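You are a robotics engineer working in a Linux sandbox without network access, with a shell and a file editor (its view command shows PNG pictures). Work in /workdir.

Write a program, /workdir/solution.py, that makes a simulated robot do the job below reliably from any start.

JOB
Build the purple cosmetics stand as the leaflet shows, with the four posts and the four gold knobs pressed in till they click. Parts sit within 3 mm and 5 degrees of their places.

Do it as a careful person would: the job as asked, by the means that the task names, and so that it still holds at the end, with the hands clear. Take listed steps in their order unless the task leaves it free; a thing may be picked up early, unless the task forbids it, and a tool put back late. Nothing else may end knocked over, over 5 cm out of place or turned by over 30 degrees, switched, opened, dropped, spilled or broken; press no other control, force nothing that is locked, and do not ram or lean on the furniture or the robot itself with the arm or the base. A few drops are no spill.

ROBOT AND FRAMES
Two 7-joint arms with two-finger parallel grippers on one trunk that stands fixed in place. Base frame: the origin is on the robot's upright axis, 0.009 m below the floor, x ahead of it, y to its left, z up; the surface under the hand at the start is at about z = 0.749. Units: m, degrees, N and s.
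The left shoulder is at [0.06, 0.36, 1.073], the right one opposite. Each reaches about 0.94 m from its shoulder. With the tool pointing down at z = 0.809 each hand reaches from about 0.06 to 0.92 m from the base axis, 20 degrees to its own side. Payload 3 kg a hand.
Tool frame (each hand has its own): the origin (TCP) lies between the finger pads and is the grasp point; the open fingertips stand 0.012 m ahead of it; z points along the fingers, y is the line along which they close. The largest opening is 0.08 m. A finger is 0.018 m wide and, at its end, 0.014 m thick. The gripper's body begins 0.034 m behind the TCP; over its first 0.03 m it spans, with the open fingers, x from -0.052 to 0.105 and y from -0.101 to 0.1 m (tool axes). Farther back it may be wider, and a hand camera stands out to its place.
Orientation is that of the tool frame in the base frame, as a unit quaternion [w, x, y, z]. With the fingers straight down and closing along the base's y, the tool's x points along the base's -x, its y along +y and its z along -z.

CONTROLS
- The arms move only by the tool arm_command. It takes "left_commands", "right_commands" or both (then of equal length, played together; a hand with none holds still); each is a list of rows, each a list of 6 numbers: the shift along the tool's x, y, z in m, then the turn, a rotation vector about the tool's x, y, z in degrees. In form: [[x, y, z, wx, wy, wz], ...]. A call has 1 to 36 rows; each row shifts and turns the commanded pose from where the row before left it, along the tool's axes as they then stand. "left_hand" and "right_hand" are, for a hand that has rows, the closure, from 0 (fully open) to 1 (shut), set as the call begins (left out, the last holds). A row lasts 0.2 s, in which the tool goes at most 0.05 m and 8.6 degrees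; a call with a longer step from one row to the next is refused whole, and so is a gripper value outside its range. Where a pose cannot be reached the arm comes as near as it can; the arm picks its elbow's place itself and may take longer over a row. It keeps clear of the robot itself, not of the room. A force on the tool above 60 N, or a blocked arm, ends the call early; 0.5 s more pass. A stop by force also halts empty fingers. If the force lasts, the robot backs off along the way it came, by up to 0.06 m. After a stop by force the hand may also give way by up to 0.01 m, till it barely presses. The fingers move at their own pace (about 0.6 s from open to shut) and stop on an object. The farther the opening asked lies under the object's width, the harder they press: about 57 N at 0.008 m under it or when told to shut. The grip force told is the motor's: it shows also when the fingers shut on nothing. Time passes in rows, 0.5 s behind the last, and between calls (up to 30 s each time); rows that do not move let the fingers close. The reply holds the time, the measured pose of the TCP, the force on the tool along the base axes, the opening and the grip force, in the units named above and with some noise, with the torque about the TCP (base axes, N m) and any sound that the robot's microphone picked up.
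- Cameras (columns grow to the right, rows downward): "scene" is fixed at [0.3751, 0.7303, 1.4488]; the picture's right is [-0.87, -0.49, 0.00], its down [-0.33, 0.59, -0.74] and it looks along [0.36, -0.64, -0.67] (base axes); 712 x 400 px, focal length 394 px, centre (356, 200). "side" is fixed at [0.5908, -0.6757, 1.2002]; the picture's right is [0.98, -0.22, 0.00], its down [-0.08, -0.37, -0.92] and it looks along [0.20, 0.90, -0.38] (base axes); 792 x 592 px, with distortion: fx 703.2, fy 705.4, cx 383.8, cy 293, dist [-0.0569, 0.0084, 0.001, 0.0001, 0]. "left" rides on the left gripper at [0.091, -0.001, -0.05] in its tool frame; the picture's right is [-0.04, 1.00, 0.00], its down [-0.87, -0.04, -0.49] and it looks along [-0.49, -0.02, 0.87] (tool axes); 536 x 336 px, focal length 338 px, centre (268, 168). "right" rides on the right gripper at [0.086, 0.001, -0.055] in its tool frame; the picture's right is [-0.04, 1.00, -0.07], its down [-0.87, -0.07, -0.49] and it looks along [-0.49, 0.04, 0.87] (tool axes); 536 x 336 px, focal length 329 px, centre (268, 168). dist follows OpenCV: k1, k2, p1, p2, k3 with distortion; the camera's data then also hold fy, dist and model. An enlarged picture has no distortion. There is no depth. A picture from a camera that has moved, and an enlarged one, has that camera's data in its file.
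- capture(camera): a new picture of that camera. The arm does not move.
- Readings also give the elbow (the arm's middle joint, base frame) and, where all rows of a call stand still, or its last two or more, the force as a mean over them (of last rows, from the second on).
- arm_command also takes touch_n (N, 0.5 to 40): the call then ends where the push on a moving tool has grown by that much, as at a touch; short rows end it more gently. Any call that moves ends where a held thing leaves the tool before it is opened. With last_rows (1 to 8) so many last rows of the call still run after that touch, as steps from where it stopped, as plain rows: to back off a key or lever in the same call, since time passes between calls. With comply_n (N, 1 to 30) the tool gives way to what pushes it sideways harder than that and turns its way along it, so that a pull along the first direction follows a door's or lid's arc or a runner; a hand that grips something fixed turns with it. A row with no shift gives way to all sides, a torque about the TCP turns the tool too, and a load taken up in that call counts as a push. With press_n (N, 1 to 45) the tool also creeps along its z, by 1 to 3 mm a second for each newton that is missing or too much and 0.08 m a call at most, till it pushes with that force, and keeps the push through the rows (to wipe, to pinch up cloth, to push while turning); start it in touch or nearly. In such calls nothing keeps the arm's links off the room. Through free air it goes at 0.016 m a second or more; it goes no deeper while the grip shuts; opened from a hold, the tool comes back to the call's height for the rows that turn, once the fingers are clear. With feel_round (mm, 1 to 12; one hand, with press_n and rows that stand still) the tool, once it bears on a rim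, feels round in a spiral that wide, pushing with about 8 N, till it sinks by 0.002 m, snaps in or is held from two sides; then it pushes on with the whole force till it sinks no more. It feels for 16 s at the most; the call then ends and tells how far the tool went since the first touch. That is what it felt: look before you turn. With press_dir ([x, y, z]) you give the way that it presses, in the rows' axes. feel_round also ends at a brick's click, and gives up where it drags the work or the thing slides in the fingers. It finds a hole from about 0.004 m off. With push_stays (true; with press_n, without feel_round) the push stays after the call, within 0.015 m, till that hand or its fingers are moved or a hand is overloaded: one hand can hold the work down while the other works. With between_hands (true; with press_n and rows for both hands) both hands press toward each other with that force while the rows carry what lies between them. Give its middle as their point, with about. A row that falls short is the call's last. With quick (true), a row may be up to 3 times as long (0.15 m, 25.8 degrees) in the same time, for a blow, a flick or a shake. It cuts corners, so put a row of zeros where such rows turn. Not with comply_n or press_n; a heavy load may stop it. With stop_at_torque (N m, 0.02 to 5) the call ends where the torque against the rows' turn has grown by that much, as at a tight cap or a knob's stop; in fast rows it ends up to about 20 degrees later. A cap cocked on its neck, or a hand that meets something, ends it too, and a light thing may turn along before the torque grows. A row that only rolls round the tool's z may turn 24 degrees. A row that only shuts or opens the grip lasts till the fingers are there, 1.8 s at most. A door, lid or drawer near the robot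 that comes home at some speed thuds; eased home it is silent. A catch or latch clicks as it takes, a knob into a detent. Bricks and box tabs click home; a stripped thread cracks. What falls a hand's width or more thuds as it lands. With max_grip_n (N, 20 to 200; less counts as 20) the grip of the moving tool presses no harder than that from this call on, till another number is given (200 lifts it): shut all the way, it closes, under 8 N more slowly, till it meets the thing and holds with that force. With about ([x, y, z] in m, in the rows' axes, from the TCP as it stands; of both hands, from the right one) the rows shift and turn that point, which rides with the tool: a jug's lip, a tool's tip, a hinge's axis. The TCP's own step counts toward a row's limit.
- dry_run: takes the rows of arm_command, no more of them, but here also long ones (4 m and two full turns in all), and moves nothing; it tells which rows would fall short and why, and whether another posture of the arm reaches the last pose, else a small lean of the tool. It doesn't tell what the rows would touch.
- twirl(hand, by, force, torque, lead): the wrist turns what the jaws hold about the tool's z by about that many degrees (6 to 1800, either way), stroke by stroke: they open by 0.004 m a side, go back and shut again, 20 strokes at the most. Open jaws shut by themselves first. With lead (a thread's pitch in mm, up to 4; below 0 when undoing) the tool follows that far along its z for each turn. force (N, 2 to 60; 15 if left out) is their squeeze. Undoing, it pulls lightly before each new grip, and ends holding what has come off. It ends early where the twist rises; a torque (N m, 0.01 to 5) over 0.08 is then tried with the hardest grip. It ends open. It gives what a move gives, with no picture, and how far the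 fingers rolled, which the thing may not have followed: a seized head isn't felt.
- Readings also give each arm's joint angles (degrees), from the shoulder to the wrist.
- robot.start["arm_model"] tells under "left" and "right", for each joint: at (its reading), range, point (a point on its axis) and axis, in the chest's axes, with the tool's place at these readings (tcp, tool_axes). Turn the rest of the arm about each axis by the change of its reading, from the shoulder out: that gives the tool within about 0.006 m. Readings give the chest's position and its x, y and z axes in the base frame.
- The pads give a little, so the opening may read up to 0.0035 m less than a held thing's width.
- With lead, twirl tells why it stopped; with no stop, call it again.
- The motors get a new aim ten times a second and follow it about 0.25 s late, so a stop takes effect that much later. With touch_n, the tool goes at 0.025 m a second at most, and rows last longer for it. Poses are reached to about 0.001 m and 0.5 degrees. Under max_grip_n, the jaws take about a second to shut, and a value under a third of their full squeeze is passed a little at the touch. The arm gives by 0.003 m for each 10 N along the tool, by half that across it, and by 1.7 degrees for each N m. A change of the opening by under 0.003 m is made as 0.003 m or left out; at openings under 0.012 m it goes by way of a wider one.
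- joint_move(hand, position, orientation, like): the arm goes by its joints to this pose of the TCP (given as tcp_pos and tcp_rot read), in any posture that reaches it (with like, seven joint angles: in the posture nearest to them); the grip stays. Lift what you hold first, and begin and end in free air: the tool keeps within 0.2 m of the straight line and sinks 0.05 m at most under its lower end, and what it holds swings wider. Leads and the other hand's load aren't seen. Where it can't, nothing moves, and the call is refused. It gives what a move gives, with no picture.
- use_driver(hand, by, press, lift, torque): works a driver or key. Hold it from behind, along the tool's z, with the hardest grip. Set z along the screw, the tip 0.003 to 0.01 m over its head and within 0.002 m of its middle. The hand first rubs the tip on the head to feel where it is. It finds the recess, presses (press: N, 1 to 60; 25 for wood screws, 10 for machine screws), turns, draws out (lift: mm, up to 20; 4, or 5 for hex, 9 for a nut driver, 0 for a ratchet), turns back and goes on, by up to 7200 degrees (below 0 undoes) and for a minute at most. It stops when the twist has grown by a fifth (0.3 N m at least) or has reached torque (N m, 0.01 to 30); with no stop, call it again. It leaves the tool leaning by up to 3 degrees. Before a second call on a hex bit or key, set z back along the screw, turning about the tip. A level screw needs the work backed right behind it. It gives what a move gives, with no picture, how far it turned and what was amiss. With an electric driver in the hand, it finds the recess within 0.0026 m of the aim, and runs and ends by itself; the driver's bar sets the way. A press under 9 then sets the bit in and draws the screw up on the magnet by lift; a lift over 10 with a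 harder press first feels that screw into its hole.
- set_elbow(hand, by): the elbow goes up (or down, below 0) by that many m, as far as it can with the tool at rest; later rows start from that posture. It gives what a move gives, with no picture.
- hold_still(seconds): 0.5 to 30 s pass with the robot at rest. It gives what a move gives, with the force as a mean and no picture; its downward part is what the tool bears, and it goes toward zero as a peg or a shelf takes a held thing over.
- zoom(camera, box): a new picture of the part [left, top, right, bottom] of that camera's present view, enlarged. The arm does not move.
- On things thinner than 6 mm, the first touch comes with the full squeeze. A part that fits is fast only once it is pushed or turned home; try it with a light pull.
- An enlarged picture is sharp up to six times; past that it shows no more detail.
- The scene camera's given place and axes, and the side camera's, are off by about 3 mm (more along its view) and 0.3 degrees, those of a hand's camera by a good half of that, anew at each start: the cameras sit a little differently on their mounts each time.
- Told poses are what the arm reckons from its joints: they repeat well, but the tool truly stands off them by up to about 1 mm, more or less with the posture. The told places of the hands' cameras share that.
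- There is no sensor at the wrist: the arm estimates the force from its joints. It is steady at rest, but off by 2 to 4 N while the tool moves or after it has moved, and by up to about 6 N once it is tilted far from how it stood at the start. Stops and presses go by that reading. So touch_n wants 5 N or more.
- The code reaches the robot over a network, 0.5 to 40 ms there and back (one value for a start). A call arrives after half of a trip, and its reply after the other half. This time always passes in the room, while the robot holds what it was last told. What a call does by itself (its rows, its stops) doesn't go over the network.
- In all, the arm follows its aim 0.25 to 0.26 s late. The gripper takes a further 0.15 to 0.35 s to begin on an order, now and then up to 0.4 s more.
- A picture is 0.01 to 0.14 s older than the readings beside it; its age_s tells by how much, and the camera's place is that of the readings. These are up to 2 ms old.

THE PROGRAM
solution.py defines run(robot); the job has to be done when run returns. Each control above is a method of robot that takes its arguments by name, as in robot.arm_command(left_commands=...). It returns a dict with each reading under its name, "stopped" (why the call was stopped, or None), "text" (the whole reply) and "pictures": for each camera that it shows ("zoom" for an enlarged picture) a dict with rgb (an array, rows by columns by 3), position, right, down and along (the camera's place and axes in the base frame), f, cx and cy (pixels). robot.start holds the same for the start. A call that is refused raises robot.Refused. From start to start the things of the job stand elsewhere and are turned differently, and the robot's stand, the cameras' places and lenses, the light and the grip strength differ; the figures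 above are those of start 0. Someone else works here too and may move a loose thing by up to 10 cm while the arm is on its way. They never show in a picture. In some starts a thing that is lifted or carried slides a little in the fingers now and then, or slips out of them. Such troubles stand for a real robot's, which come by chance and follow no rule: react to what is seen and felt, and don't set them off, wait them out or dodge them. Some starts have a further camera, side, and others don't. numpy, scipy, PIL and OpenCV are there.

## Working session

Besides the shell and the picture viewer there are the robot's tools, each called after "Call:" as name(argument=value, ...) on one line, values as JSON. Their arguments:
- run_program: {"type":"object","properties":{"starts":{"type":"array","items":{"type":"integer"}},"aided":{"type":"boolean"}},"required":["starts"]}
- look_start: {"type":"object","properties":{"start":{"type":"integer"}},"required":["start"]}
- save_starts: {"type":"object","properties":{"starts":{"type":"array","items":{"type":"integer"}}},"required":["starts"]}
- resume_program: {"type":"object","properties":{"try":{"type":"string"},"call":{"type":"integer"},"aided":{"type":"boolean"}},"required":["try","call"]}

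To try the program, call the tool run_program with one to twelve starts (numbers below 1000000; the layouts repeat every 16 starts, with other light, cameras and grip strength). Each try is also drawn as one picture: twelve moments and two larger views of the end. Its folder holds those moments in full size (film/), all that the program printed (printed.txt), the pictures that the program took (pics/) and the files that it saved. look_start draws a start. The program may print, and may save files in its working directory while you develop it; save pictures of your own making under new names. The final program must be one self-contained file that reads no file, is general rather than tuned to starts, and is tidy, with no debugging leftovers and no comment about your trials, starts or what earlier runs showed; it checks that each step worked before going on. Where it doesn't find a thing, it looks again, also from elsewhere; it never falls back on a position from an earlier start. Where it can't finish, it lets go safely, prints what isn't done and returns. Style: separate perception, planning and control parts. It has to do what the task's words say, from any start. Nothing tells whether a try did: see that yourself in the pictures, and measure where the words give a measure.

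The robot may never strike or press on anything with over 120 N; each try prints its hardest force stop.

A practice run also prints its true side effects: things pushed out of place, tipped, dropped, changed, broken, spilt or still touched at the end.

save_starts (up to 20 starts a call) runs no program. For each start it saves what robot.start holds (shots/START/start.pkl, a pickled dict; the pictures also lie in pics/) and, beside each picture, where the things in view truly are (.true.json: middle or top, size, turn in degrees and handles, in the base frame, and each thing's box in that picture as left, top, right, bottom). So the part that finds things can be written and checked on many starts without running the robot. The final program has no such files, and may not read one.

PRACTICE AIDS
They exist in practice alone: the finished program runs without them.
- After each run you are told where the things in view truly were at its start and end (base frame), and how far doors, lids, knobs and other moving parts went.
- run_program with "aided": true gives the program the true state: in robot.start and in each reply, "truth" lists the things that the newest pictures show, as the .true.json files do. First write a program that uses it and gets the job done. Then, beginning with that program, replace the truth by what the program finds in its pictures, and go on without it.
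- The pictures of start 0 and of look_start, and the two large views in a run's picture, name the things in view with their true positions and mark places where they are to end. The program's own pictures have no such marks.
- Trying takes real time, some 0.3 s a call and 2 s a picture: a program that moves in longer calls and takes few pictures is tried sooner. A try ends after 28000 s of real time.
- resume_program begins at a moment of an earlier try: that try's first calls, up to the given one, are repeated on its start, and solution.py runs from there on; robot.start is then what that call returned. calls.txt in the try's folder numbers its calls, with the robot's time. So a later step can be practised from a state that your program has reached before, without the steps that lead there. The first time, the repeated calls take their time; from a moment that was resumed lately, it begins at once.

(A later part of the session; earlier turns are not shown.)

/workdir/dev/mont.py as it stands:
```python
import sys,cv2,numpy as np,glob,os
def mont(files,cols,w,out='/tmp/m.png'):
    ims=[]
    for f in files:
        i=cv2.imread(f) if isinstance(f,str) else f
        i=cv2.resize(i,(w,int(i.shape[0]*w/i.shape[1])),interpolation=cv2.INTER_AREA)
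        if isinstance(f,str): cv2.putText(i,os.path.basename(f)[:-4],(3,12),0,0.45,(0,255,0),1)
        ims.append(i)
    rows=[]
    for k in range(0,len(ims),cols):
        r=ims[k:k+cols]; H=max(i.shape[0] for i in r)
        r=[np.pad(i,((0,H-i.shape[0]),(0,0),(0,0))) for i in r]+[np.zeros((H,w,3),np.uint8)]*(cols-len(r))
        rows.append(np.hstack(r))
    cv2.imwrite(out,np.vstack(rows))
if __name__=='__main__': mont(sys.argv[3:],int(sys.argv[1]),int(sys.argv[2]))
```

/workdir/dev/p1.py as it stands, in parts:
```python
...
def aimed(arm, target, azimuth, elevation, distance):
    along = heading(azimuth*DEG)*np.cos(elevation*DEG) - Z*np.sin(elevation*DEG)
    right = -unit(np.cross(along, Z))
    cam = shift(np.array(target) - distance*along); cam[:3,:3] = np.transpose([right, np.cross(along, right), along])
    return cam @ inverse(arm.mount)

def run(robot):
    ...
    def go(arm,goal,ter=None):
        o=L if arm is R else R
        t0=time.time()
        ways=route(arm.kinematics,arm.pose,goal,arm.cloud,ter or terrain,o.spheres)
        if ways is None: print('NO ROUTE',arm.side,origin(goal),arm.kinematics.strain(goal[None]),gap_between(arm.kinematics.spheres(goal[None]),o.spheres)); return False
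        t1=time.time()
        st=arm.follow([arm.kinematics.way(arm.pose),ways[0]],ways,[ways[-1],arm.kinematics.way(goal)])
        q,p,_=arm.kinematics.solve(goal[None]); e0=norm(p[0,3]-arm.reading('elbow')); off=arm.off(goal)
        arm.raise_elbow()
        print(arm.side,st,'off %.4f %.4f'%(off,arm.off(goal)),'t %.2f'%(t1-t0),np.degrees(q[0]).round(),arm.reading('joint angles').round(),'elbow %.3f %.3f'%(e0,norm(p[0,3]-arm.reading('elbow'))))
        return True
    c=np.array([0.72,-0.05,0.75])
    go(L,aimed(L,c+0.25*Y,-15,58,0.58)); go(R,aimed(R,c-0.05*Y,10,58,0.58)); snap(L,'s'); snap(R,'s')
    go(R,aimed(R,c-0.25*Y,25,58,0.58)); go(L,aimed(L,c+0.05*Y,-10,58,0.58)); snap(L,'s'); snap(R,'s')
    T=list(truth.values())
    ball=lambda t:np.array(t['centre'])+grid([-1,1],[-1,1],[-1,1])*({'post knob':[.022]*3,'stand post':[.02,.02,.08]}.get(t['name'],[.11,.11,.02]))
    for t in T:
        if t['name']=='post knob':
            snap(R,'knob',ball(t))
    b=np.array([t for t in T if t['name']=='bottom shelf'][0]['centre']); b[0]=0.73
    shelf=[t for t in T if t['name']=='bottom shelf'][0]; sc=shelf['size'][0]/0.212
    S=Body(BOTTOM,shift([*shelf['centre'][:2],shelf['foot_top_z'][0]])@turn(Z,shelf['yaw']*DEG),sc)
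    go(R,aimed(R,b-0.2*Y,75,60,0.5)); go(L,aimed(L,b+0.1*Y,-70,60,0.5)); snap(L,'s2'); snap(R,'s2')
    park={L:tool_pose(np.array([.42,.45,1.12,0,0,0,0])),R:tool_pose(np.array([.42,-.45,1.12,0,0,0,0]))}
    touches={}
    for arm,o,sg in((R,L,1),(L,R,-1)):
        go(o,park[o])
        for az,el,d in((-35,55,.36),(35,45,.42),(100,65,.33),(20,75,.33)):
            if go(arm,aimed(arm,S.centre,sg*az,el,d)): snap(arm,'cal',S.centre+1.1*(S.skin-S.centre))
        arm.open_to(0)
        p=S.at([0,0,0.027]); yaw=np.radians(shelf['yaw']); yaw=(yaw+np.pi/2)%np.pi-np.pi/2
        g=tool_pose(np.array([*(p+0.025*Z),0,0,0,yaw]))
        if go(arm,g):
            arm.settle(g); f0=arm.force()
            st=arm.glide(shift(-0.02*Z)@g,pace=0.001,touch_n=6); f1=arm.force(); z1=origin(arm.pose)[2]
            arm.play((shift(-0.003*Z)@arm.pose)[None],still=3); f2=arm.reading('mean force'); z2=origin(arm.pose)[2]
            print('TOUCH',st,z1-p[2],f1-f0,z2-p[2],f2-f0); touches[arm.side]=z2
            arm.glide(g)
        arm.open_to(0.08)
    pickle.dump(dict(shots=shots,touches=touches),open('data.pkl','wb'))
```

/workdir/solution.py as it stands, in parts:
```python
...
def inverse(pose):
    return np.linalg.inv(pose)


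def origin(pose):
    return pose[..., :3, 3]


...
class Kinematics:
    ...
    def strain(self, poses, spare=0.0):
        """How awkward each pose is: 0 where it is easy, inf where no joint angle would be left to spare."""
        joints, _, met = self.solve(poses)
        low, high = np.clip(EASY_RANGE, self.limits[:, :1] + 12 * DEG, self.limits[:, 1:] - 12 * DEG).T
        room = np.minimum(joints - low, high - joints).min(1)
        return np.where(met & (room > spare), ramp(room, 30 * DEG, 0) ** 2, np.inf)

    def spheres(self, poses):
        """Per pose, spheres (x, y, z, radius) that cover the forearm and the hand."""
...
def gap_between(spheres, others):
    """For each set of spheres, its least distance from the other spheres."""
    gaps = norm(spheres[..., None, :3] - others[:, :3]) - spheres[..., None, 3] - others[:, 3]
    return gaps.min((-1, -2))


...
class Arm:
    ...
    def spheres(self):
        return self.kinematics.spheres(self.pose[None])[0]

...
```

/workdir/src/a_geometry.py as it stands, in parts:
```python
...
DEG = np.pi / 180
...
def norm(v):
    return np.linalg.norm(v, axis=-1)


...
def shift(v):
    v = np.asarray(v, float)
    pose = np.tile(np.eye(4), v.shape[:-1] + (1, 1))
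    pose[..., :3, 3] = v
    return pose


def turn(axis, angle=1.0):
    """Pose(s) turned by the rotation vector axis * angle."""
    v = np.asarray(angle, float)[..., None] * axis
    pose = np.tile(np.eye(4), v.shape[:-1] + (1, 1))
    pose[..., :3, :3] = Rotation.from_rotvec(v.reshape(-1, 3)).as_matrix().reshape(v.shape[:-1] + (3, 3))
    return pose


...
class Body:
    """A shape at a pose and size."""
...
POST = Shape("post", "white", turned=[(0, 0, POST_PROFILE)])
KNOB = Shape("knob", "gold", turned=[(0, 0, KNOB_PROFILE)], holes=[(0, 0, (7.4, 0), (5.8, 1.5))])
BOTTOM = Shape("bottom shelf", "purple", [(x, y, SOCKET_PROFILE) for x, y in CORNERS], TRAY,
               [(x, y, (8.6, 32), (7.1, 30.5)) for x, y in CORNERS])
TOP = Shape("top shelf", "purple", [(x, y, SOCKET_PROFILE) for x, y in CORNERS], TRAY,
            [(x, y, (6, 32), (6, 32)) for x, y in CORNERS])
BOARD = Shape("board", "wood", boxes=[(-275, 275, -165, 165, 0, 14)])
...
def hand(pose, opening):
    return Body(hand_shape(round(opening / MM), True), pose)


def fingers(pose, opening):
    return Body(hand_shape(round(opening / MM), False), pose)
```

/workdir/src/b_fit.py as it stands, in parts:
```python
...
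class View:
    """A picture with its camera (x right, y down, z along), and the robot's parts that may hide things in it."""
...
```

Call:
run_program(starts=[1,7], aided=true)

```text
start 1: the program ran to its end; ended at 101 s after 55 calls; force stops 0; side effects: none; picture: runs/013_start1/film.png
truly, at the start (base frame, m): bottom shelf middle [0.727, 0.003, 0.781], turned 174.0 degrees; top shelf middle [0.737, 0.257, 0.781], turned -153.0 degrees; stand post middle [0.787, -0.109, 0.84], turned -15.0 degrees; stand post middle [0.83, -0.108, 0.84], turned 179.0 degrees; stand post middle [0.791, -0.18, 0.84], turned -59.0 degrees; stand post middle [0.861, -0.192, 0.84], turned -56.0 degrees; post knob middle [0.603, 0.113, 0.777], turned 137.0 degrees; post knob middle [0.926, -0.259, 0.761], turned -16.0 degrees; post knob middle [0.784, -0.287, 0.762], turned -29.0 degrees; post knob middle [0.625, -0.213, 0.777], turned -77.0 degrees; stand board middle [0.756, 0.034, 0.763], turned -84.0 degrees
truly, at the end (base frame, m): bottom shelf middle [0.725, 0.002, 0.781], turned 174.0 degrees; top shelf middle [0.737, 0.257, 0.781], turned -153.0 degrees; stand post middle [0.787, -0.109, 0.84], turned -15.0 degrees; stand post middle [0.83, -0.108, 0.84], turned 179.0 degrees; stand post middle [0.791, -0.18, 0.84], turned -59.0 degrees; stand post middle [0.861, -0.192, 0.84], turned -56.0 degrees; post knob middle [0.603, 0.113, 0.777], turned 137.0 degrees; post knob middle [0.926, -0.259, 0.761], turned -16.0 degrees; post knob middle [0.784, -0.287, 0.762], turned -29.0 degrees; post knob middle [0.625, -0.213, 0.777], turned -77.0 degrees; stand board middle [0.756, 0.034, 0.763], turned -84.0 degrees; stand leaflet middle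 [1.061, 0.073, 0.883], turned -80.0 degrees; lamp board middle [0.941, -0.111, 0.531], turned -84.0 degrees; blackened tube middle [0.857, -0.321, 0.583], turned -84.0 degrees
1.] elbow 0.007 0.007
right None off 0.0010 0.0010 t 0.03 [ 26. -10.   0. 113.   1.  81.  17.] [ 13. -10.  12. 113.   3.  81.  15.] elbow 0.012 0.012
right None off 0.0006 0.0006 t 0.05 [ -4. -16.   0. 119.  -2.  80. -28.] [  3. -16.  -6. 119.  -4.  80. -26.] elbow 0.010 0.010
left None off 0.0014 0.0014 t 0.03 [ 34.  -3.   0. 105.   4.  79.  26.] [ 24.  -4.  10. 105.   5.  79.  25.] elbow 0.003 0.003
right None off 0.0010 0.0010 t 0.05 [  2.  14.   0.  88.  -5.  79. -71.] [  6.  14.  -5.  88.  -4.  79. -72.] elbow 0.004 0.004
left None off 0.0009 0.0009 t 0.07 [ 10.  15.   0.  85.  -2.  85. -58.] [  9.  15.   0.  85.  -2.  85. -58.] elbow 0.000 0.000
left None off 0.0018 0.0018 t 0.08 [-14. -34.   0. 144.  -0.  70. -14.] [ -4. -34.  -8. 144.  -5.  70. -10.] elbow 0.030 0.030
right None off 0.0014 0.0014 t 0.10 [37. 32.  0. 80.  0. 68. 73.] [38. 32. -1. 80.  1. 69. 72.] elbow 0.002 0.002
right None off 0.0012 0.0012 t 0.04 [ 26.  -0.   0. 126.   2.  44. -10.] [ 24.  -0.   2. 126.   2.  44. -10.] elbow 0.001 0.001
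right None off 0.0012 0.0012 t 0.04 [ 27.  43.   0.  63. -10.  77. -70.] [ 25.  43.   3.  63. -12.  77. -69.] elbow 0.005 0.005
NO ROUTE right [ 0.7114 -0.0077  1.0191] [inf] [0.3174]
right None off 0.0009 0.0009 t 0.05 [29. 57.  0. 68. -0. 55. 35.] [33. 57. -7. 68.  7. 55. 31.] elbow 0.015 0.015
TOUCH stopped in row 15 (right hand): the force on the tool changed by as much as was asked; the commanded pose now lies on the row's line, as far along as the tool got 0.015735849056603746 [-0.13 -0.54  0.36] 0.015635849056603757 [ 0.74 -0.18  4.42]
right None off 0.0023 0.0022 t 0.11 [-14. -34.   0. 144.  -0.  70. -14.] [  4. -35. -16. 143. -10.  71.  -5.] elbow 0.088 0.058
left None off 0.0015 0.0015 t 0.10 [37. 28.  0. 87.  1. 62. 73.] [ 21.  30.  20.  86. -10.  63.  80.] elbow 0.035 0.035
left None off 0.0012 0.0012 t 0.04 [ 24.  -1.   0. 127.   7.  45. -14.] [ -1.  -2.  24. 127.   8.  45. -15.] elbow 0.003 0.003
left None off 0.0014 0.0014 t 0.04 [ 25.  46.   0.  57.  -9.  83. -70.] [ 13.  48.  23.  56. -25.  86. -64.] elbow 0.031 0.031
NO ROUTE left [0.7072 0.0162 1.0228] [inf] [0.3244]
left None off 0.0012 0.0012 t 0.05 [28. 56.  0. 69. -0. 54. 22.] [ 20.  57.  12.  69. -13.  55.  28.] elbow 0.027 0.027
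TOUCH stopped in row 14 (left hand): the force on the tool changed by as much as was asked; the commanded pose now lies on the row's line, as far along as the tool got 0.01533584905660379 [-0.73 -0.54  1.31] 0.01533584905660379 [-1.84  0.31  5.94]

start 7: the program ran to its end; ended at 83 s after 44 calls; force stops 0; side effects: none; picture: runs/013_start7/film.png
truly, at the start (base frame, m): bottom shelf middle [0.707, -0.26, 0.771], turned -30.0 degrees; top shelf middle [0.792, -0.035, 0.771], turned 146.0 degrees; stand post middle [0.669, -0.411, 0.829], turned 144.0 degrees; stand post middle [0.742, -0.388, 0.829], turned -13.0 degrees; stand post middle [0.667, -0.452, 0.829], turned 175.0 degrees; stand post middle [0.726, -0.459, 0.829], turned 116.0 degrees; post knob middle [0.577, -0.167, 0.767], turned -112.0 degrees; post knob middle [0.554, -0.538, 0.753], turned -12.0 degrees; post knob middle [0.663, -0.58, 0.753], turned 180.0 degrees; post knob middle [0.627, -0.483, 0.767], turned 27.0 degrees; stand board middle [0.72, -0.228, 0.754], turned -103.0 degrees
truly, at the end (base frame, m): bottom shelf middle [0.706, -0.26, 0.771], turned -30.0 degrees; top shelf middle [0.792, -0.035, 0.771], turned 146.0 degrees; stand post middle [0.669, -0.411, 0.829], turned 144.0 degrees; stand post middle [0.742, -0.388, 0.829], turned -13.0 degrees; stand post middle [0.667, -0.452, 0.829], turned 175.0 degrees; stand post middle [0.726, -0.459, 0.829], turned 116.0 degrees; post knob middle [0.577, -0.167, 0.767], turned -112.0 degrees; post knob middle [0.554, -0.538, 0.753], turned -12.0 degrees; post knob middle [0.663, -0.58, 0.753], turned 180.0 degrees; post knob middle [0.627, -0.483, 0.767], turned 27.0 degrees; stand board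 middle [0.72, -0.228, 0.754], turned -103.0 degrees
left None off 0.0009 0.0009 t 0.08 [ 10. -20.   0. 122.   5.  75.  -3.] [ 15. -20.  -4. 122.   4.  75.  -2.] elbow 0.009 0.009
right None off 0.0010 0.0010 t 0.08 [ 26. -10.   0. 112.  -1.  84.  17.] [-13. -12.  36. 112.   5.  84.  11.] elbow 0.038 0.038
right None off 0.0008 0.0008 t 0.04 [ -3. -16.   0. 119.  -5.  80. -27.] [-22. -17.  16. 118.  -0.  80. -31.] elbow 0.026 0.026
left None off 0.0015 0.0015 t 0.03 [ 34.  -6.   0. 109.   4.  73.  26.] [ 23.  -6.  11. 109.   5.  73.  25.] elbow 0.006 0.006
right None off 0.0009 0.0009 t 0.05 [-21.  22.   0.  78.  -7.  76. -94.] [-27.  23.   8.  78. -10.  77. -93.] elbow 0.010 0.010
left None off 0.0012 0.0012 t 0.04 [ 29.  38.   0.  51.   4.  94. -37.] [ 22.  38.  13.  52.  -4.  93. -34.] elbow 0.014 0.014
left None off 0.0026 0.0026 t 0.11 [-14. -34.   0. 144.   0.  70. -14.] [ -4. -34.  -8. 143.  -5.  70. -10.] elbow 0.030 0.030
right None off 0.0028 0.0028 t 0.11 [ 17.   8.   0. 116.  -0.  59.  52.] [  1.   9.  16. 116.  -3.  59.  54.] elbow 0.012 0.012
right None off 0.0018 0.0018 t 0.04 [ -4. -11.   0. 140.   4.  44. -41.] [-10. -12.   7. 140.   6.  43. -42.] elbow 0.007 0.007
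right None off 0.0021 0.0021 t 0.05 [  6.  23.   0.  99. -14.  56. -86.] [ -4.  23.  11.  99. -20.  56. -83.] elbow 0.018 0.018
right None off 0.0014 0.0014 t 0.03 [10. 32.  0. 79. -7. 90. -9.] [ 8. 32.  3. 79. -8. 90. -9.] elbow 0.005 0.005
right None off 0.0014 0.0014 t 0.04 [  9.  39.   0. 102.  -0.  38.  39.] [ 11.  40.  -2. 102.   2.  38.  38.] elbow 0.006 0.006
TOUCH stopped in row 13 (right hand): the force on the tool changed by as much as was asked; the commanded pose now lies on the row's line, as far along as the tool got 0.015472641509433949 [ 2.22 -1.78  2.16] 0.01537264150943396 [ 2.99 -2.58  7.1 ]
right None off 0.0008 0.0007 t 0.06 [-14. -34.   0. 144.  -0.  70. -14.] [ -0. -34. -12. 144.  -7.  70.  -8.] elbow 0.044 0.044
NO ROUTE left [ 0.6084 -0.3206  1.0204] [inf] [0.0433]
left None off 0.0008 0.0008 t 0.08 [ 45.  20.   0. 101.   3.  42.  11.] [ 27.  21.  20. 101.  -8.  43.  18.] elbow 0.031 0.031
NO ROUTE left [ 0.7238 -0.2043  1.0095] [inf] [0.1841]
NO ROUTE left [ 0.6948 -0.2482  1.0159] [inf] [0.1742]
NO ROUTE left [ 0.707  -0.26    0.8071] [inf] [0.1951]
```

```bash
cd /workdir && cat >> dev/lib.py <<'E'
def loaddata(run):
    d=pickle.load(open(f'/workdir/runs/{run}/data.pkl','rb')); T={}
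    for s in d['shots']:
        s['view']=View(s['source'],cv2.imdecode(s['rgb'],1),s['pose'],s['f'],s['middle'],[fingers(s['tool'],s['opening']),hand(s['otool'],s['oopening'])])
        if s['tag']!='cal':
          for t in s['truth']:
            if not any(u['name']==t['name'] and norm(np.array(u['centre'])-t['centre'])<.01 for u in T.values()): T[len(T)]=t
    d['truth']=list(T.values()); return d
def tbody(t):
    sh={'bottom shelf':BOTTOM,'top shelf':TOP,'stand post':POST,'post knob':KNOB,'stand board':BOARD}[t['name']]
    sc={'stand post':t['size'][2]/.148,'post knob':t['size'][2]/.024,'stand board':t['size'][0]/.55}.get(t['name'],t['size'][0]/.212)
    return Body(sh,shift([*t['centre'][:2],t['foot_top_z'][0]])@turn(Z,t['yaw']*DEG),sc)
E
cd dev; python - <<'E'
from lib import *
ims=[]
for r in('013_start1','013_start7'):
    d=loaddata(r); ims+=[s['view'].rgb[::-1,::-1,::-1].copy() for s in d['shots'] if s['tag'] in('s','s2')]
    ims+=[s['view'].rgb[::-1,::-1,::-1].copy() for s in d['shots'] if s['tag'] in('knob',)][:3]
mont(ims,3,536)
E
```

```text
(no output)
```

View /tmp/m.png

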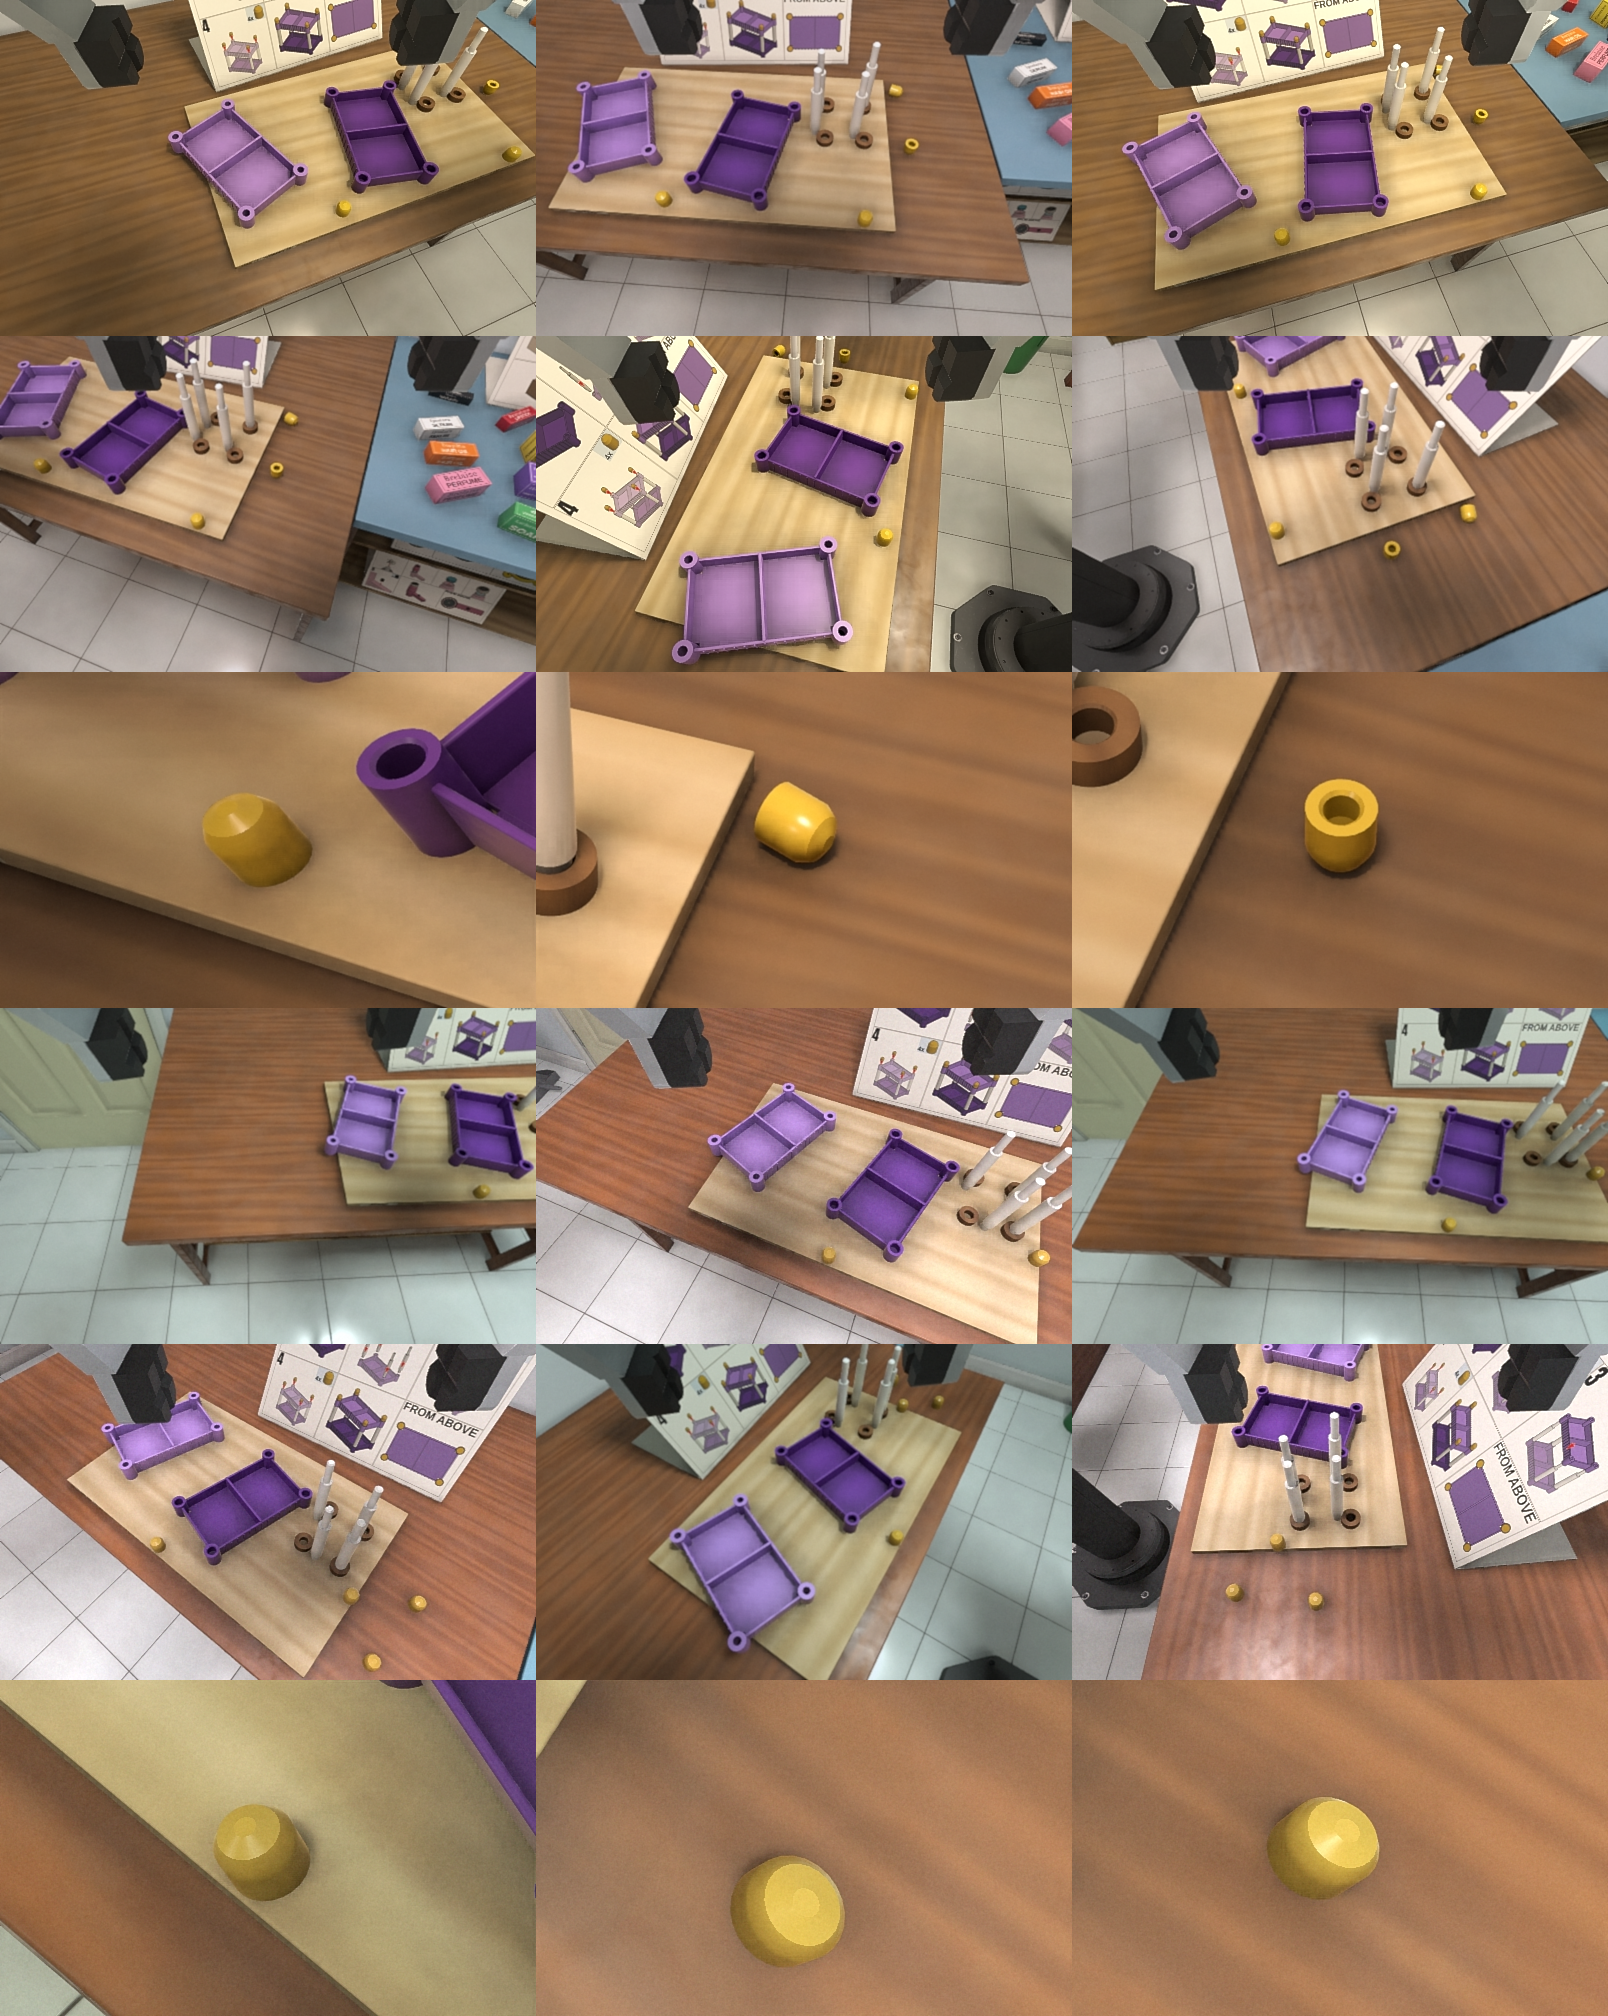

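```bash
cd /workdir && python - <<'E'
p='dev/p1.py'; s=open(p).read()
s=s.replace("return cam @ inverse(arm.mount)","return cam @ turn(X,-7*DEG) @ inverse(arm.mount)")
s=s.replace("c=np.array([0.72,-0.05,0.75])","c=np.array([0.75,-0.08,0.77])").replace(",58,0.58)",",62,0.58)")
s=s.replace("((-35,55,.36),(35,45,.42),(100,65,.33),(20,75,.33))","((-25,55,.36),(35,48,.42),(95,60,.36),(25,70,.34))")
s=s.replace("        print(arm.side,st,","        if st or off>.004: print(arm.side,st,")
s=s.replace("'TOUCH',st,z1-p[2],f1-f0,z2-p[2],f2-f0","'TOUCH %.4f'%(z2-p[2])").replace(",origin(goal),arm.kinematics.strain(goal[None]),gap_between(arm.kinematics.spheres(goal[None]),o.spheres)","")
open(p,'w').write(s)
E
cat src/*.py dev/p1.py > solution.py
```

```text
(no output)
```

Call:
run_program(starts=[96,98,99,100,101,102,104,105,106,107,108,109], aided=true)

```text
start 96: the program ran to its end; ended at 86 s after 50 calls; force stops 0; side effects: none; picture: runs/014_start96/film.png
truly, at the start (base frame, m): bottom shelf middle [0.747, 0.086, 0.778], turned 98.0 degrees; top shelf middle [0.662, 0.363, 0.776], turned 146.0 degrees; stand post middle [0.767, -0.038, 0.833], turned 163.0 degrees; stand post middle [0.843, -0.051, 0.833], turned 30.0 degrees; stand post middle [0.784, -0.104, 0.833], turned -14.0 degrees; stand post middle [0.856, -0.09, 0.833], turned 120.0 degrees; post knob middle [0.775, -0.161, 0.774], turned 152.0 degrees; post knob middle [0.898, -0.189, 0.76], turned -170.0 degrees; post knob middle [0.604, 0.098, 0.774], turned -69.0 degrees; post knob middle [0.663, -0.014, 0.774], turned 154.0 degrees; stand board middle [0.748, 0.092, 0.761], turned -83.0 degrees
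truly, at the end (base frame, m): bottom shelf middle [0.747, 0.085, 0.778], turned 98.0 degrees; top shelf middle [0.662, 0.363, 0.776], turned 146.0 degrees; stand post middle [0.767, -0.038, 0.833], turned 163.0 degrees; stand post middle [0.843, -0.051, 0.833], turned 30.0 degrees; stand post middle [0.784, -0.104, 0.833], turned -14.0 degrees; stand post middle [0.856, -0.09, 0.833], turned 120.0 degrees; post knob middle [0.775, -0.161, 0.774], turned 152.0 degrees; post knob middle [0.898, -0.189, 0.76], turned -170.0 degrees; post knob middle [0.604, 0.098, 0.774], turned -69.0 degrees; post knob middle [0.663, -0.014, 0.774], turned 154.0 degrees; stand board middle [0.748, 0.092, 0.761], turned -83.0 degrees; stand leaflet middle [1.082, 0.09, 0.882], turned -90.0 degrees
NO ROUTE right
NO ROUTE right
TOUCH 0.0156

start 98: the program ran to its end; ended at 89 s after 49 calls; force stops 0; side effects: none; picture: runs/014_start98/film.png
truly, at the start (base frame, m): bottom shelf middle [0.76, -0.05, 0.765], turned -8.0 degrees; top shelf middle [0.757, 0.195, 0.765], turned 51.0 degrees; stand post middle [0.757, -0.203, 0.82], turned 166.0 degrees; stand post middle [0.809, -0.189, 0.82], turned -76.0 degrees; stand post middle [0.731, -0.276, 0.82], turned 26.0 degrees; stand post middle [0.82, -0.245, 0.82], turned 165.0 degrees; post knob middle [0.624, -0.165, 0.762], turned 52.0 degrees; post knob middle [0.621, -0.218, 0.762], turned 42.0 degrees; post knob middle [0.6, -0.019, 0.749], turned 93.0 degrees; post knob middle [0.63, -0.318, 0.749], turned -35.0 degrees; stand board middle [0.765, -0.053, 0.75], turned -93.0 degrees
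truly, at the end (base frame, m): bottom shelf middle [0.76, -0.05, 0.765], turned -8.0 degrees; top shelf middle [0.757, 0.195, 0.765], turned 51.0 degrees; stand post middle [0.757, -0.203, 0.82], turned 166.0 degrees; stand post middle [0.809, -0.189, 0.82], turned -76.0 degrees; stand post middle [0.731, -0.276, 0.82], turned 26.0 degrees; stand post middle [0.82, -0.245, 0.82], turned 165.0 degrees; post knob middle [0.624, -0.165, 0.762], turned 52.0 degrees; post knob middle [0.621, -0.218, 0.762], turned 42.0 degrees; post knob middle [0.6, -0.019, 0.749], turned 93.0 degrees; post knob middle [0.63, -0.318, 0.749], turned -35.0 degrees; stand board middle [0.765, -0.053, 0.75], turned -93.0 degrees; stand leaflet middle [1.057, -0.093, 0.87], turned -88.0 degrees
TOUCH 0.0156
NO ROUTE left
NO ROUTE left

start 99: the program ran to its end; ended at 105 s after 59 calls; force stops 0; side effects: none; picture: runs/014_start99/film.png
truly, at the start (base frame, m): bottom shelf middle [0.625, 0.167, 0.771], turned 23.0 degrees; top shelf middle [0.722, 0.376, 0.771], turned -177.0 degrees; stand post middle [0.723, -0.046, 0.831], turned 177.0 degrees; stand post middle [0.819, -0.059, 0.831], turned -32.0 degrees; stand post middle [0.757, -0.115, 0.831], turned 63.0 degrees; stand post middle [0.824, -0.09, 0.831], turned -61.0 degrees; post knob middle [0.588, 0.038, 0.767], turned 98.0 degrees; post knob middle [0.845, -0.244, 0.753], turned -137.0 degrees; post knob middle [0.662, 0.016, 0.767], turned -91.0 degrees; post knob middle [0.689, -0.259, 0.753], turned -152.0 degrees; perfume box middle [0.87, -0.527, 0.785], turned -75.0 degrees
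truly, at the end (base frame, m): bottom shelf middle [0.625, 0.167, 0.771], turned 23.0 degrees; top shelf middle [0.722, 0.376, 0.771], turned -177.0 degrees; stand post middle [0.723, -0.046, 0.831], turned 177.0 degrees; stand post middle [0.819, -0.059, 0.831], turned -32.0 degrees; stand post middle [0.757, -0.115, 0.831], turned 63.0 degrees; stand post middle [0.824, -0.09, 0.831], turned -61.0 degrees; post knob middle [0.588, 0.038, 0.767], turned 98.0 degrees; post knob middle [0.845, -0.244, 0.753], turned -137.0 degrees; post knob middle [0.662, 0.016, 0.767], turned -91.0 degrees; post knob middle [0.689, -0.259, 0.753], turned -152.0 degrees; stand board middle [0.735, 0.12, 0.754], turned -84.0 degrees; stand leaflet middle [1.035, 0.171, 0.873], turned -85.0 degrees
TOUCH 0.0148
TOUCH 0.0146

start 100: the simulator could not run this start; take another

start 101: the program ran to its end; ended at 84 s after 45 calls; force stops 0; side effects: none; picture: runs/014_start101/film.png
truly, at the start (base frame, m): bottom shelf middle [0.748, -0.117, 0.776], turned 83.0 degrees; top shelf middle [0.789, 0.087, 0.776], turned -179.0 degrees; stand post middle [0.752, -0.263, 0.836], turned 80.0 degrees; stand post middle [0.809, -0.285, 0.836], turned -77.0 degrees; stand post middle [0.739, -0.357, 0.836], turned 9.0 degrees; stand post middle [0.824, -0.366, 0.836], turned -34.0 degrees; post knob middle [0.661, -0.268, 0.772], turned 49.0 degrees; post knob middle [0.784, -0.372, 0.772], turned 135.0 degrees; post knob middle [0.703, -0.291, 0.772], turned -45.0 degrees; post knob middle [0.595, -0.3, 0.772], turned -165.0 degrees; stand board middle [0.769, -0.099, 0.759], turned -96.0 degrees; perfume box middle [0.741, -0.674, 0.764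], turned -129.0 degrees
truly, at the end (base frame, m): bottom shelf middle [0.747, -0.117, 0.776], turned 83.0 degrees; top shelf middle [0.789, 0.087, 0.776], turned -179.0 degrees; stand post middle [0.752, -0.263, 0.836], turned 80.0 degrees; stand post middle [0.809, -0.285, 0.836], turned -77.0 degrees; stand post middle [0.739, -0.357, 0.836], turned 9.0 degrees; stand post middle [0.824, -0.366, 0.836], turned -34.0 degrees; post knob middle [0.661, -0.268, 0.772], turned 49.0 degrees; post knob middle [0.784, -0.372, 0.772], turned 135.0 degrees; post knob middle [0.703, -0.291, 0.772], turned -45.0 degrees; post knob middle [0.595, -0.3, 0.772], turned -165.0 degrees; stand board middle [0.769, -0.099, 0.759], turned -96.0 degrees
TOUCH 0.0153
NO ROUTE left
NO ROUTE left
NO ROUTE left

start 102: the program ran to its end; ended at 73 s after 40 calls; force stops 0; side effects: none; picture: runs/014_start102/film.png
truly, at the start (base frame, m): bottom shelf middle [0.779, -0.004, 0.765], turned -92.0 degrees; top shelf middle [0.756, 0.225, 0.765], turned 20.0 degrees; stand post middle [0.771, -0.188, 0.825], turned -22.0 degrees; stand post middle [0.86, -0.206, 0.825], turned 152.0 degrees; stand post middle [0.761, -0.239, 0.825], turned -146.0 degrees; stand post middle [0.831, -0.249, 0.825], turned -59.0 degrees; post knob middle [0.678, -0.255, 0.761], turned 114.0 degrees; post knob middle [0.614, -0.12, 0.761], turned 75.0 degrees; post knob middle [0.598, -0.007, 0.761], turned 114.0 degrees; post knob middle [0.624, -0.305, 0.761], turned -62.0 degrees; stand board middle [0.764, -0.024, 0.748], turned -88.0 degrees
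truly, at the end (base frame, m): bottom shelf middle [0.779, -0.004, 0.765], turned -92.0 degrees; top shelf middle [0.756, 0.225, 0.765], turned 20.0 degrees; stand post middle [0.771, -0.188, 0.825], turned -22.0 degrees; stand post middle [0.86, -0.206, 0.825], turned 152.0 degrees; stand post middle [0.761, -0.239, 0.825], turned -146.0 degrees; stand post middle [0.831, -0.249, 0.825], turned -59.0 degrees; post knob middle [0.678, -0.255, 0.761], turned 114.0 degrees; post knob middle [0.614, -0.12, 0.761], turned 75.0 degrees; post knob middle [0.598, -0.007, 0.761], turned 114.0 degrees; post knob middle [0.624, -0.305, 0.761], turned -62.0 degrees; stand board middle [0.764, -0.024, 0.748], turned -88.0 degrees; stand leaflet middle [1.074, -0.075, 0.867], turned -78.0 degrees
NO ROUTE right
NO ROUTE left
NO ROUTE left

start 104: the program ran to its end; ended at 81 s after 44 calls; force stops 0; side effects: none; picture: runs/014_start104/film.png
truly, at the start (base frame, m): bottom shelf middle [0.767, 0.058, 0.767], turned 50.0 degrees; top shelf middle [0.779, 0.305, 0.767], turned 29.0 degrees; stand post middle [0.788, -0.101, 0.825], turned 58.0 degrees; stand post middle [0.868, -0.095, 0.825], turned -106.0 degrees; stand post middle [0.794, -0.171, 0.825], turned 67.0 degrees; stand post middle [0.881, -0.189, 0.825], turned 156.0 degrees; post knob middle [0.639, -0.176, 0.763], turned 110.0 degrees; post knob middle [0.731, -0.203, 0.763], turned -40.0 degrees; post knob middle [0.798, -0.233, 0.749], turned -70.0 degrees; post knob middle [0.754, -0.259, 0.749], turned -165.0 degrees; stand board middle [0.776, 0.058, 0.75], turned -86.0 degrees; perfume box middle [0.855, -0.541, 0.781], turned 173.0 degrees
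truly, at the end (base frame, m): bottom shelf middle [0.766, 0.059, 0.767], turned 50.0 degrees; top shelf middle [0.779, 0.305, 0.767], turned 29.0 degrees; stand post middle [0.788, -0.101, 0.825], turned 58.0 degrees; stand post middle [0.868, -0.095, 0.825], turned -106.0 degrees; stand post middle [0.794, -0.171, 0.825], turned 67.0 degrees; stand post middle [0.881, -0.189, 0.825], turned 156.0 degrees; post knob middle [0.639, -0.176, 0.763], turned 110.0 degrees; post knob middle [0.731, -0.203, 0.763], turned -40.0 degrees; post knob middle [0.798, -0.233, 0.749], turned -70.0 degrees; post knob middle [0.754, -0.259, 0.749], turned -165.0 degrees; stand board middle [0.776, 0.058, 0.75], turned -86.0 degrees; stand leaflet middle [1.074, 0.043, 0.87], turned -83.0 degrees
NO ROUTE right
NO ROUTE right
NO ROUTE right
TOUCH 0.0148

start 105: the program ran to its end; ended at 104 s after 58 calls; force stops 0; side effects: none; picture: runs/014_start105/film.png
truly, at the start (base frame, m): bottom shelf middle [0.621, -0.102, 0.775], turned -4.0 degrees; top shelf middle [0.662, 0.211, 0.775], turned 143.0 degrees; stand post middle [0.692, -0.24, 0.836], turned 58.0 degrees; stand post middle [0.8, -0.235, 0.836], turned -25.0 degrees; stand post middle [0.695, -0.32, 0.836], turned -125.0 degrees; stand post middle [0.797, -0.308, 0.836], turned -89.0 degrees; post knob middle [0.632, -0.343, 0.771], turned 78.0 degrees; post knob middle [0.547, -0.216, 0.771], turned -129.0 degrees; post knob middle [0.586, -0.25, 0.771], turned 50.0 degrees; post knob middle [0.824, -0.326, 0.771], turned 162.0 degrees
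truly, at the end (base frame, m): bottom shelf middle [0.621, -0.102, 0.775], turned -4.0 degrees; top shelf middle [0.662, 0.211, 0.775], turned 143.0 degrees; stand post middle [0.692, -0.24, 0.836], turned 58.0 degrees; stand post middle [0.8, -0.235, 0.836], turned -25.0 degrees; stand post middle [0.695, -0.32, 0.836], turned -125.0 degrees; stand post middle [0.797, -0.308, 0.836], turned -89.0 degrees; post knob middle [0.632, -0.343, 0.771], turned 78.0 degrees; post knob middle [0.547, -0.216, 0.771], turned -129.0 degrees; post knob middle [0.586, -0.25, 0.771], turned 50.0 degrees; post knob middle [0.824, -0.326, 0.771], turned 162.0 degrees; stand board middle [0.724, -0.065, 0.758], turned -92.0 degrees; stand leaflet middle [1.056, -0.128, 0.877], turned -99.0 degrees
TOUCH 0.0152
TOUCH 0.0155

start 106: the program ran to its end; ended at 105 s after 60 calls; force stops 0; side effects: none; picture: runs/014_start106/film.png
truly, at the start (base frame, m): bottom shelf middle [0.667, -0.019, 0.764], turned -12.0 degrees; top shelf middle [0.672, 0.219, 0.764], turned -170.0 degrees; stand post middle [0.702, -0.125, 0.82], turned 98.0 degrees; stand post middle [0.799, -0.127, 0.82], turned 43.0 degrees; stand post middle [0.746, -0.188, 0.82], turned 61.0 degrees; stand post middle [0.786, -0.187, 0.82], turned 138.0 degrees; post knob middle [0.659, -0.22, 0.76], turned -94.0 degrees; post knob middle [0.907, -0.262, 0.746], turned -129.0 degrees; post knob middle [0.627, -0.145, 0.76], turned 108.0 degrees; post knob middle [0.691, -0.241, 0.76], turned -65.0 degrees; stand board middle [0.707, 0.019, 0.747], turned -84.0 degrees
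truly, at the end (base frame, m): bottom shelf middle [0.668, -0.019, 0.764], turned -12.0 degrees; top shelf middle [0.672, 0.219, 0.764], turned -170.0 degrees; stand post middle [0.702, -0.125, 0.82], turned 98.0 degrees; stand post middle [0.799, -0.127, 0.82], turned 43.0 degrees; stand post middle [0.746, -0.188, 0.82], turned 61.0 degrees; stand post middle [0.786, -0.187, 0.82], turned 138.0 degrees; post knob middle [0.659, -0.22, 0.76], turned -94.0 degrees; post knob middle [0.907, -0.262, 0.746], turned -129.0 degrees; post knob middle [0.627, -0.145, 0.76], turned 108.0 degrees; post knob middle [0.691, -0.241, 0.76], turned -65.0 degrees; stand board middle [0.707, 0.019, 0.747], turned -84.0 degrees; stand leaflet middle [1.001, 0.049, 0.867], turned -87.0 degrees
TOUCH 0.0153
right None off 0.0041 0.0041 t 0.10 [-14. -34.   0. 144.  -0.  70. -14.] [  9. -36. -20. 144. -12.  71.  -3.] elbow 0.093 0.076
TOUCH 0.0157

start 107: the program ran to its end; ended at 81 s after 46 calls; force stops 0; side effects: none; picture: runs/014_start107/film.png
truly, at the start (base frame, m): bottom shelf middle [0.784, -0.051, 0.761], turned -135.0 degrees; top shelf middle [0.753, 0.211, 0.761], turned 47.0 degrees; stand post middle [0.759, -0.187, 0.817], turned 77.0 degrees; stand post middle [0.859, -0.195, 0.817], turned -126.0 degrees; stand post middle [0.761, -0.277, 0.817], turned 60.0 degrees; stand post middle [0.854, -0.264, 0.817], turned -64.0 degrees; post knob middle [0.611, -0.233, 0.757], turned -154.0 degrees; post knob middle [0.891, -0.267, 0.757], turned -71.0 degrees; post knob middle [0.628, -0.068, 0.757], turned 153.0 degrees; post knob middle [0.707, -0.352, 0.744], turned 87.0 degrees; stand board middle [0.771, -0.054, 0.745],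 turned -93.0 degrees
truly, at the end (base frame, m): bottom shelf middle [0.785, -0.05, 0.761], turned -135.0 degrees; top shelf middle [0.753, 0.211, 0.761], turned 47.0 degrees; stand post middle [0.759, -0.187, 0.817], turned 77.0 degrees; stand post middle [0.859, -0.195, 0.817], turned -126.0 degrees; stand post middle [0.761, -0.277, 0.817], turned 60.0 degrees; stand post middle [0.854, -0.264, 0.817], turned -64.0 degrees; post knob middle [0.611, -0.233, 0.757], turned -154.0 degrees; post knob middle [0.891, -0.267, 0.757], turned -71.0 degrees; post knob middle [0.628, -0.068, 0.757], turned 153.0 degrees; post knob middle [0.707, -0.352, 0.744], turned 87.0 degrees; stand board middle [0.771, -0.054, 0.745], turned -93.0 degrees
TOUCH 0.0149
NO ROUTE left
NO ROUTE left
NO ROUTE left

start 108: the program ran to its end; ended at 89 s after 49 calls; force stops 0; side effects: none; picture: runs/014_start108/film.png
truly, at the start (base frame, m): bottom shelf middle [0.681, -0.156, 0.779], turned -106.0 degrees; top shelf middle [0.749, 0.047, 0.779], turned -4.0 degrees; stand post middle [0.715, -0.365, 0.839], turned -140.0 degrees; stand post middle [0.796, -0.348, 0.839], turned -83.0 degrees; stand post middle [0.706, -0.409, 0.839], turned 83.0 degrees; stand post middle [0.8, -0.4, 0.839], turned 36.0 degrees; post knob middle [0.563, -0.269, 0.775], turned 41.0 degrees; post knob middle [0.843, -0.446, 0.775], turned -111.0 degrees; post knob middle [0.62, -0.376, 0.775], turned -65.0 degrees; post knob middle [0.528, -0.473, 0.761], turned 133.0 degrees; stand board middle [0.733, -0.175, 0.762], turned -97.0 degrees
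truly, at the end (base frame, m): bottom shelf middle [0.681, -0.156, 0.779], turned -106.0 degrees; top shelf middle [0.749, 0.047, 0.779], turned -4.0 degrees; stand post middle [0.715, -0.365, 0.839], turned -140.0 degrees; stand post middle [0.796, -0.348, 0.839], turned -83.0 degrees; stand post middle [0.706, -0.409, 0.839], turned 83.0 degrees; stand post middle [0.8, -0.4, 0.839], turned 36.0 degrees; post knob middle [0.563, -0.269, 0.775], turned 41.0 degrees; post knob middle [0.843, -0.446, 0.775], turned -111.0 degrees; post knob middle [0.62, -0.376, 0.775], turned -65.0 degrees; post knob middle [0.528, -0.473, 0.761], turned 133.0 degrees; stand board middle [0.733, -0.175, 0.762], turned -97.0 degrees; stand leaflet middle [0.997, -0.206, 0.881], turned -97.0 degrees
TOUCH 0.0152
NO ROUTE left
NO ROUTE left

start 109: the program ran to its end; ended at 86 s after 47 calls; force stops 0; side effects: none; picture: runs/014_start109/film.png
truly, at the start (base frame, m): bottom shelf middle [0.744, -0.098, 0.771], turned -29.0 degrees; top shelf middle [0.737, 0.168, 0.771], turned -136.0 degrees; stand post middle [0.734, -0.251, 0.831], turned -8.0 degrees; stand post middle [0.835, -0.26, 0.831], turned -114.0 degrees; stand post middle [0.754, -0.307, 0.831], turned 52.0 degrees; stand post middle [0.836, -0.305, 0.831], turned -108.0 degrees; post knob middle [0.624, -0.383, 0.753], turned 133.0 degrees; post knob middle [0.708, -0.377, 0.753], turned -172.0 degrees; post knob middle [0.647, -0.29, 0.767], turned 174.0 degrees; post knob middle [0.584, -0.149, 0.767], turned 28.0 degrees; stand board middle [0.748, -0.071, 0.754], turned -89.0 degrees
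truly, at the end (base frame, m): bottom shelf middle [0.744, -0.098, 0.771], turned -29.0 degrees; top shelf middle [0.737, 0.168, 0.771], turned -136.0 degrees; stand post middle [0.734, -0.251, 0.831], turned -8.0 degrees; stand post middle [0.835, -0.26, 0.831], turned -114.0 degrees; stand post middle [0.754, -0.307, 0.831], turned 52.0 degrees; stand post middle [0.836, -0.305, 0.831], turned -108.0 degrees; post knob middle [0.624, -0.383, 0.753], turned 133.0 degrees; post knob middle [0.708, -0.377, 0.753], turned -172.0 degrees; post knob middle [0.647, -0.29, 0.767], turned 174.0 degrees; post knob middle [0.584, -0.149, 0.767], turned 28.0 degrees; stand board middle [0.748, -0.071, 0.754], turned -89.0 degrees
TOUCH 0.0144
NO ROUTE left
NO ROUTE left
NO ROUTE left
```

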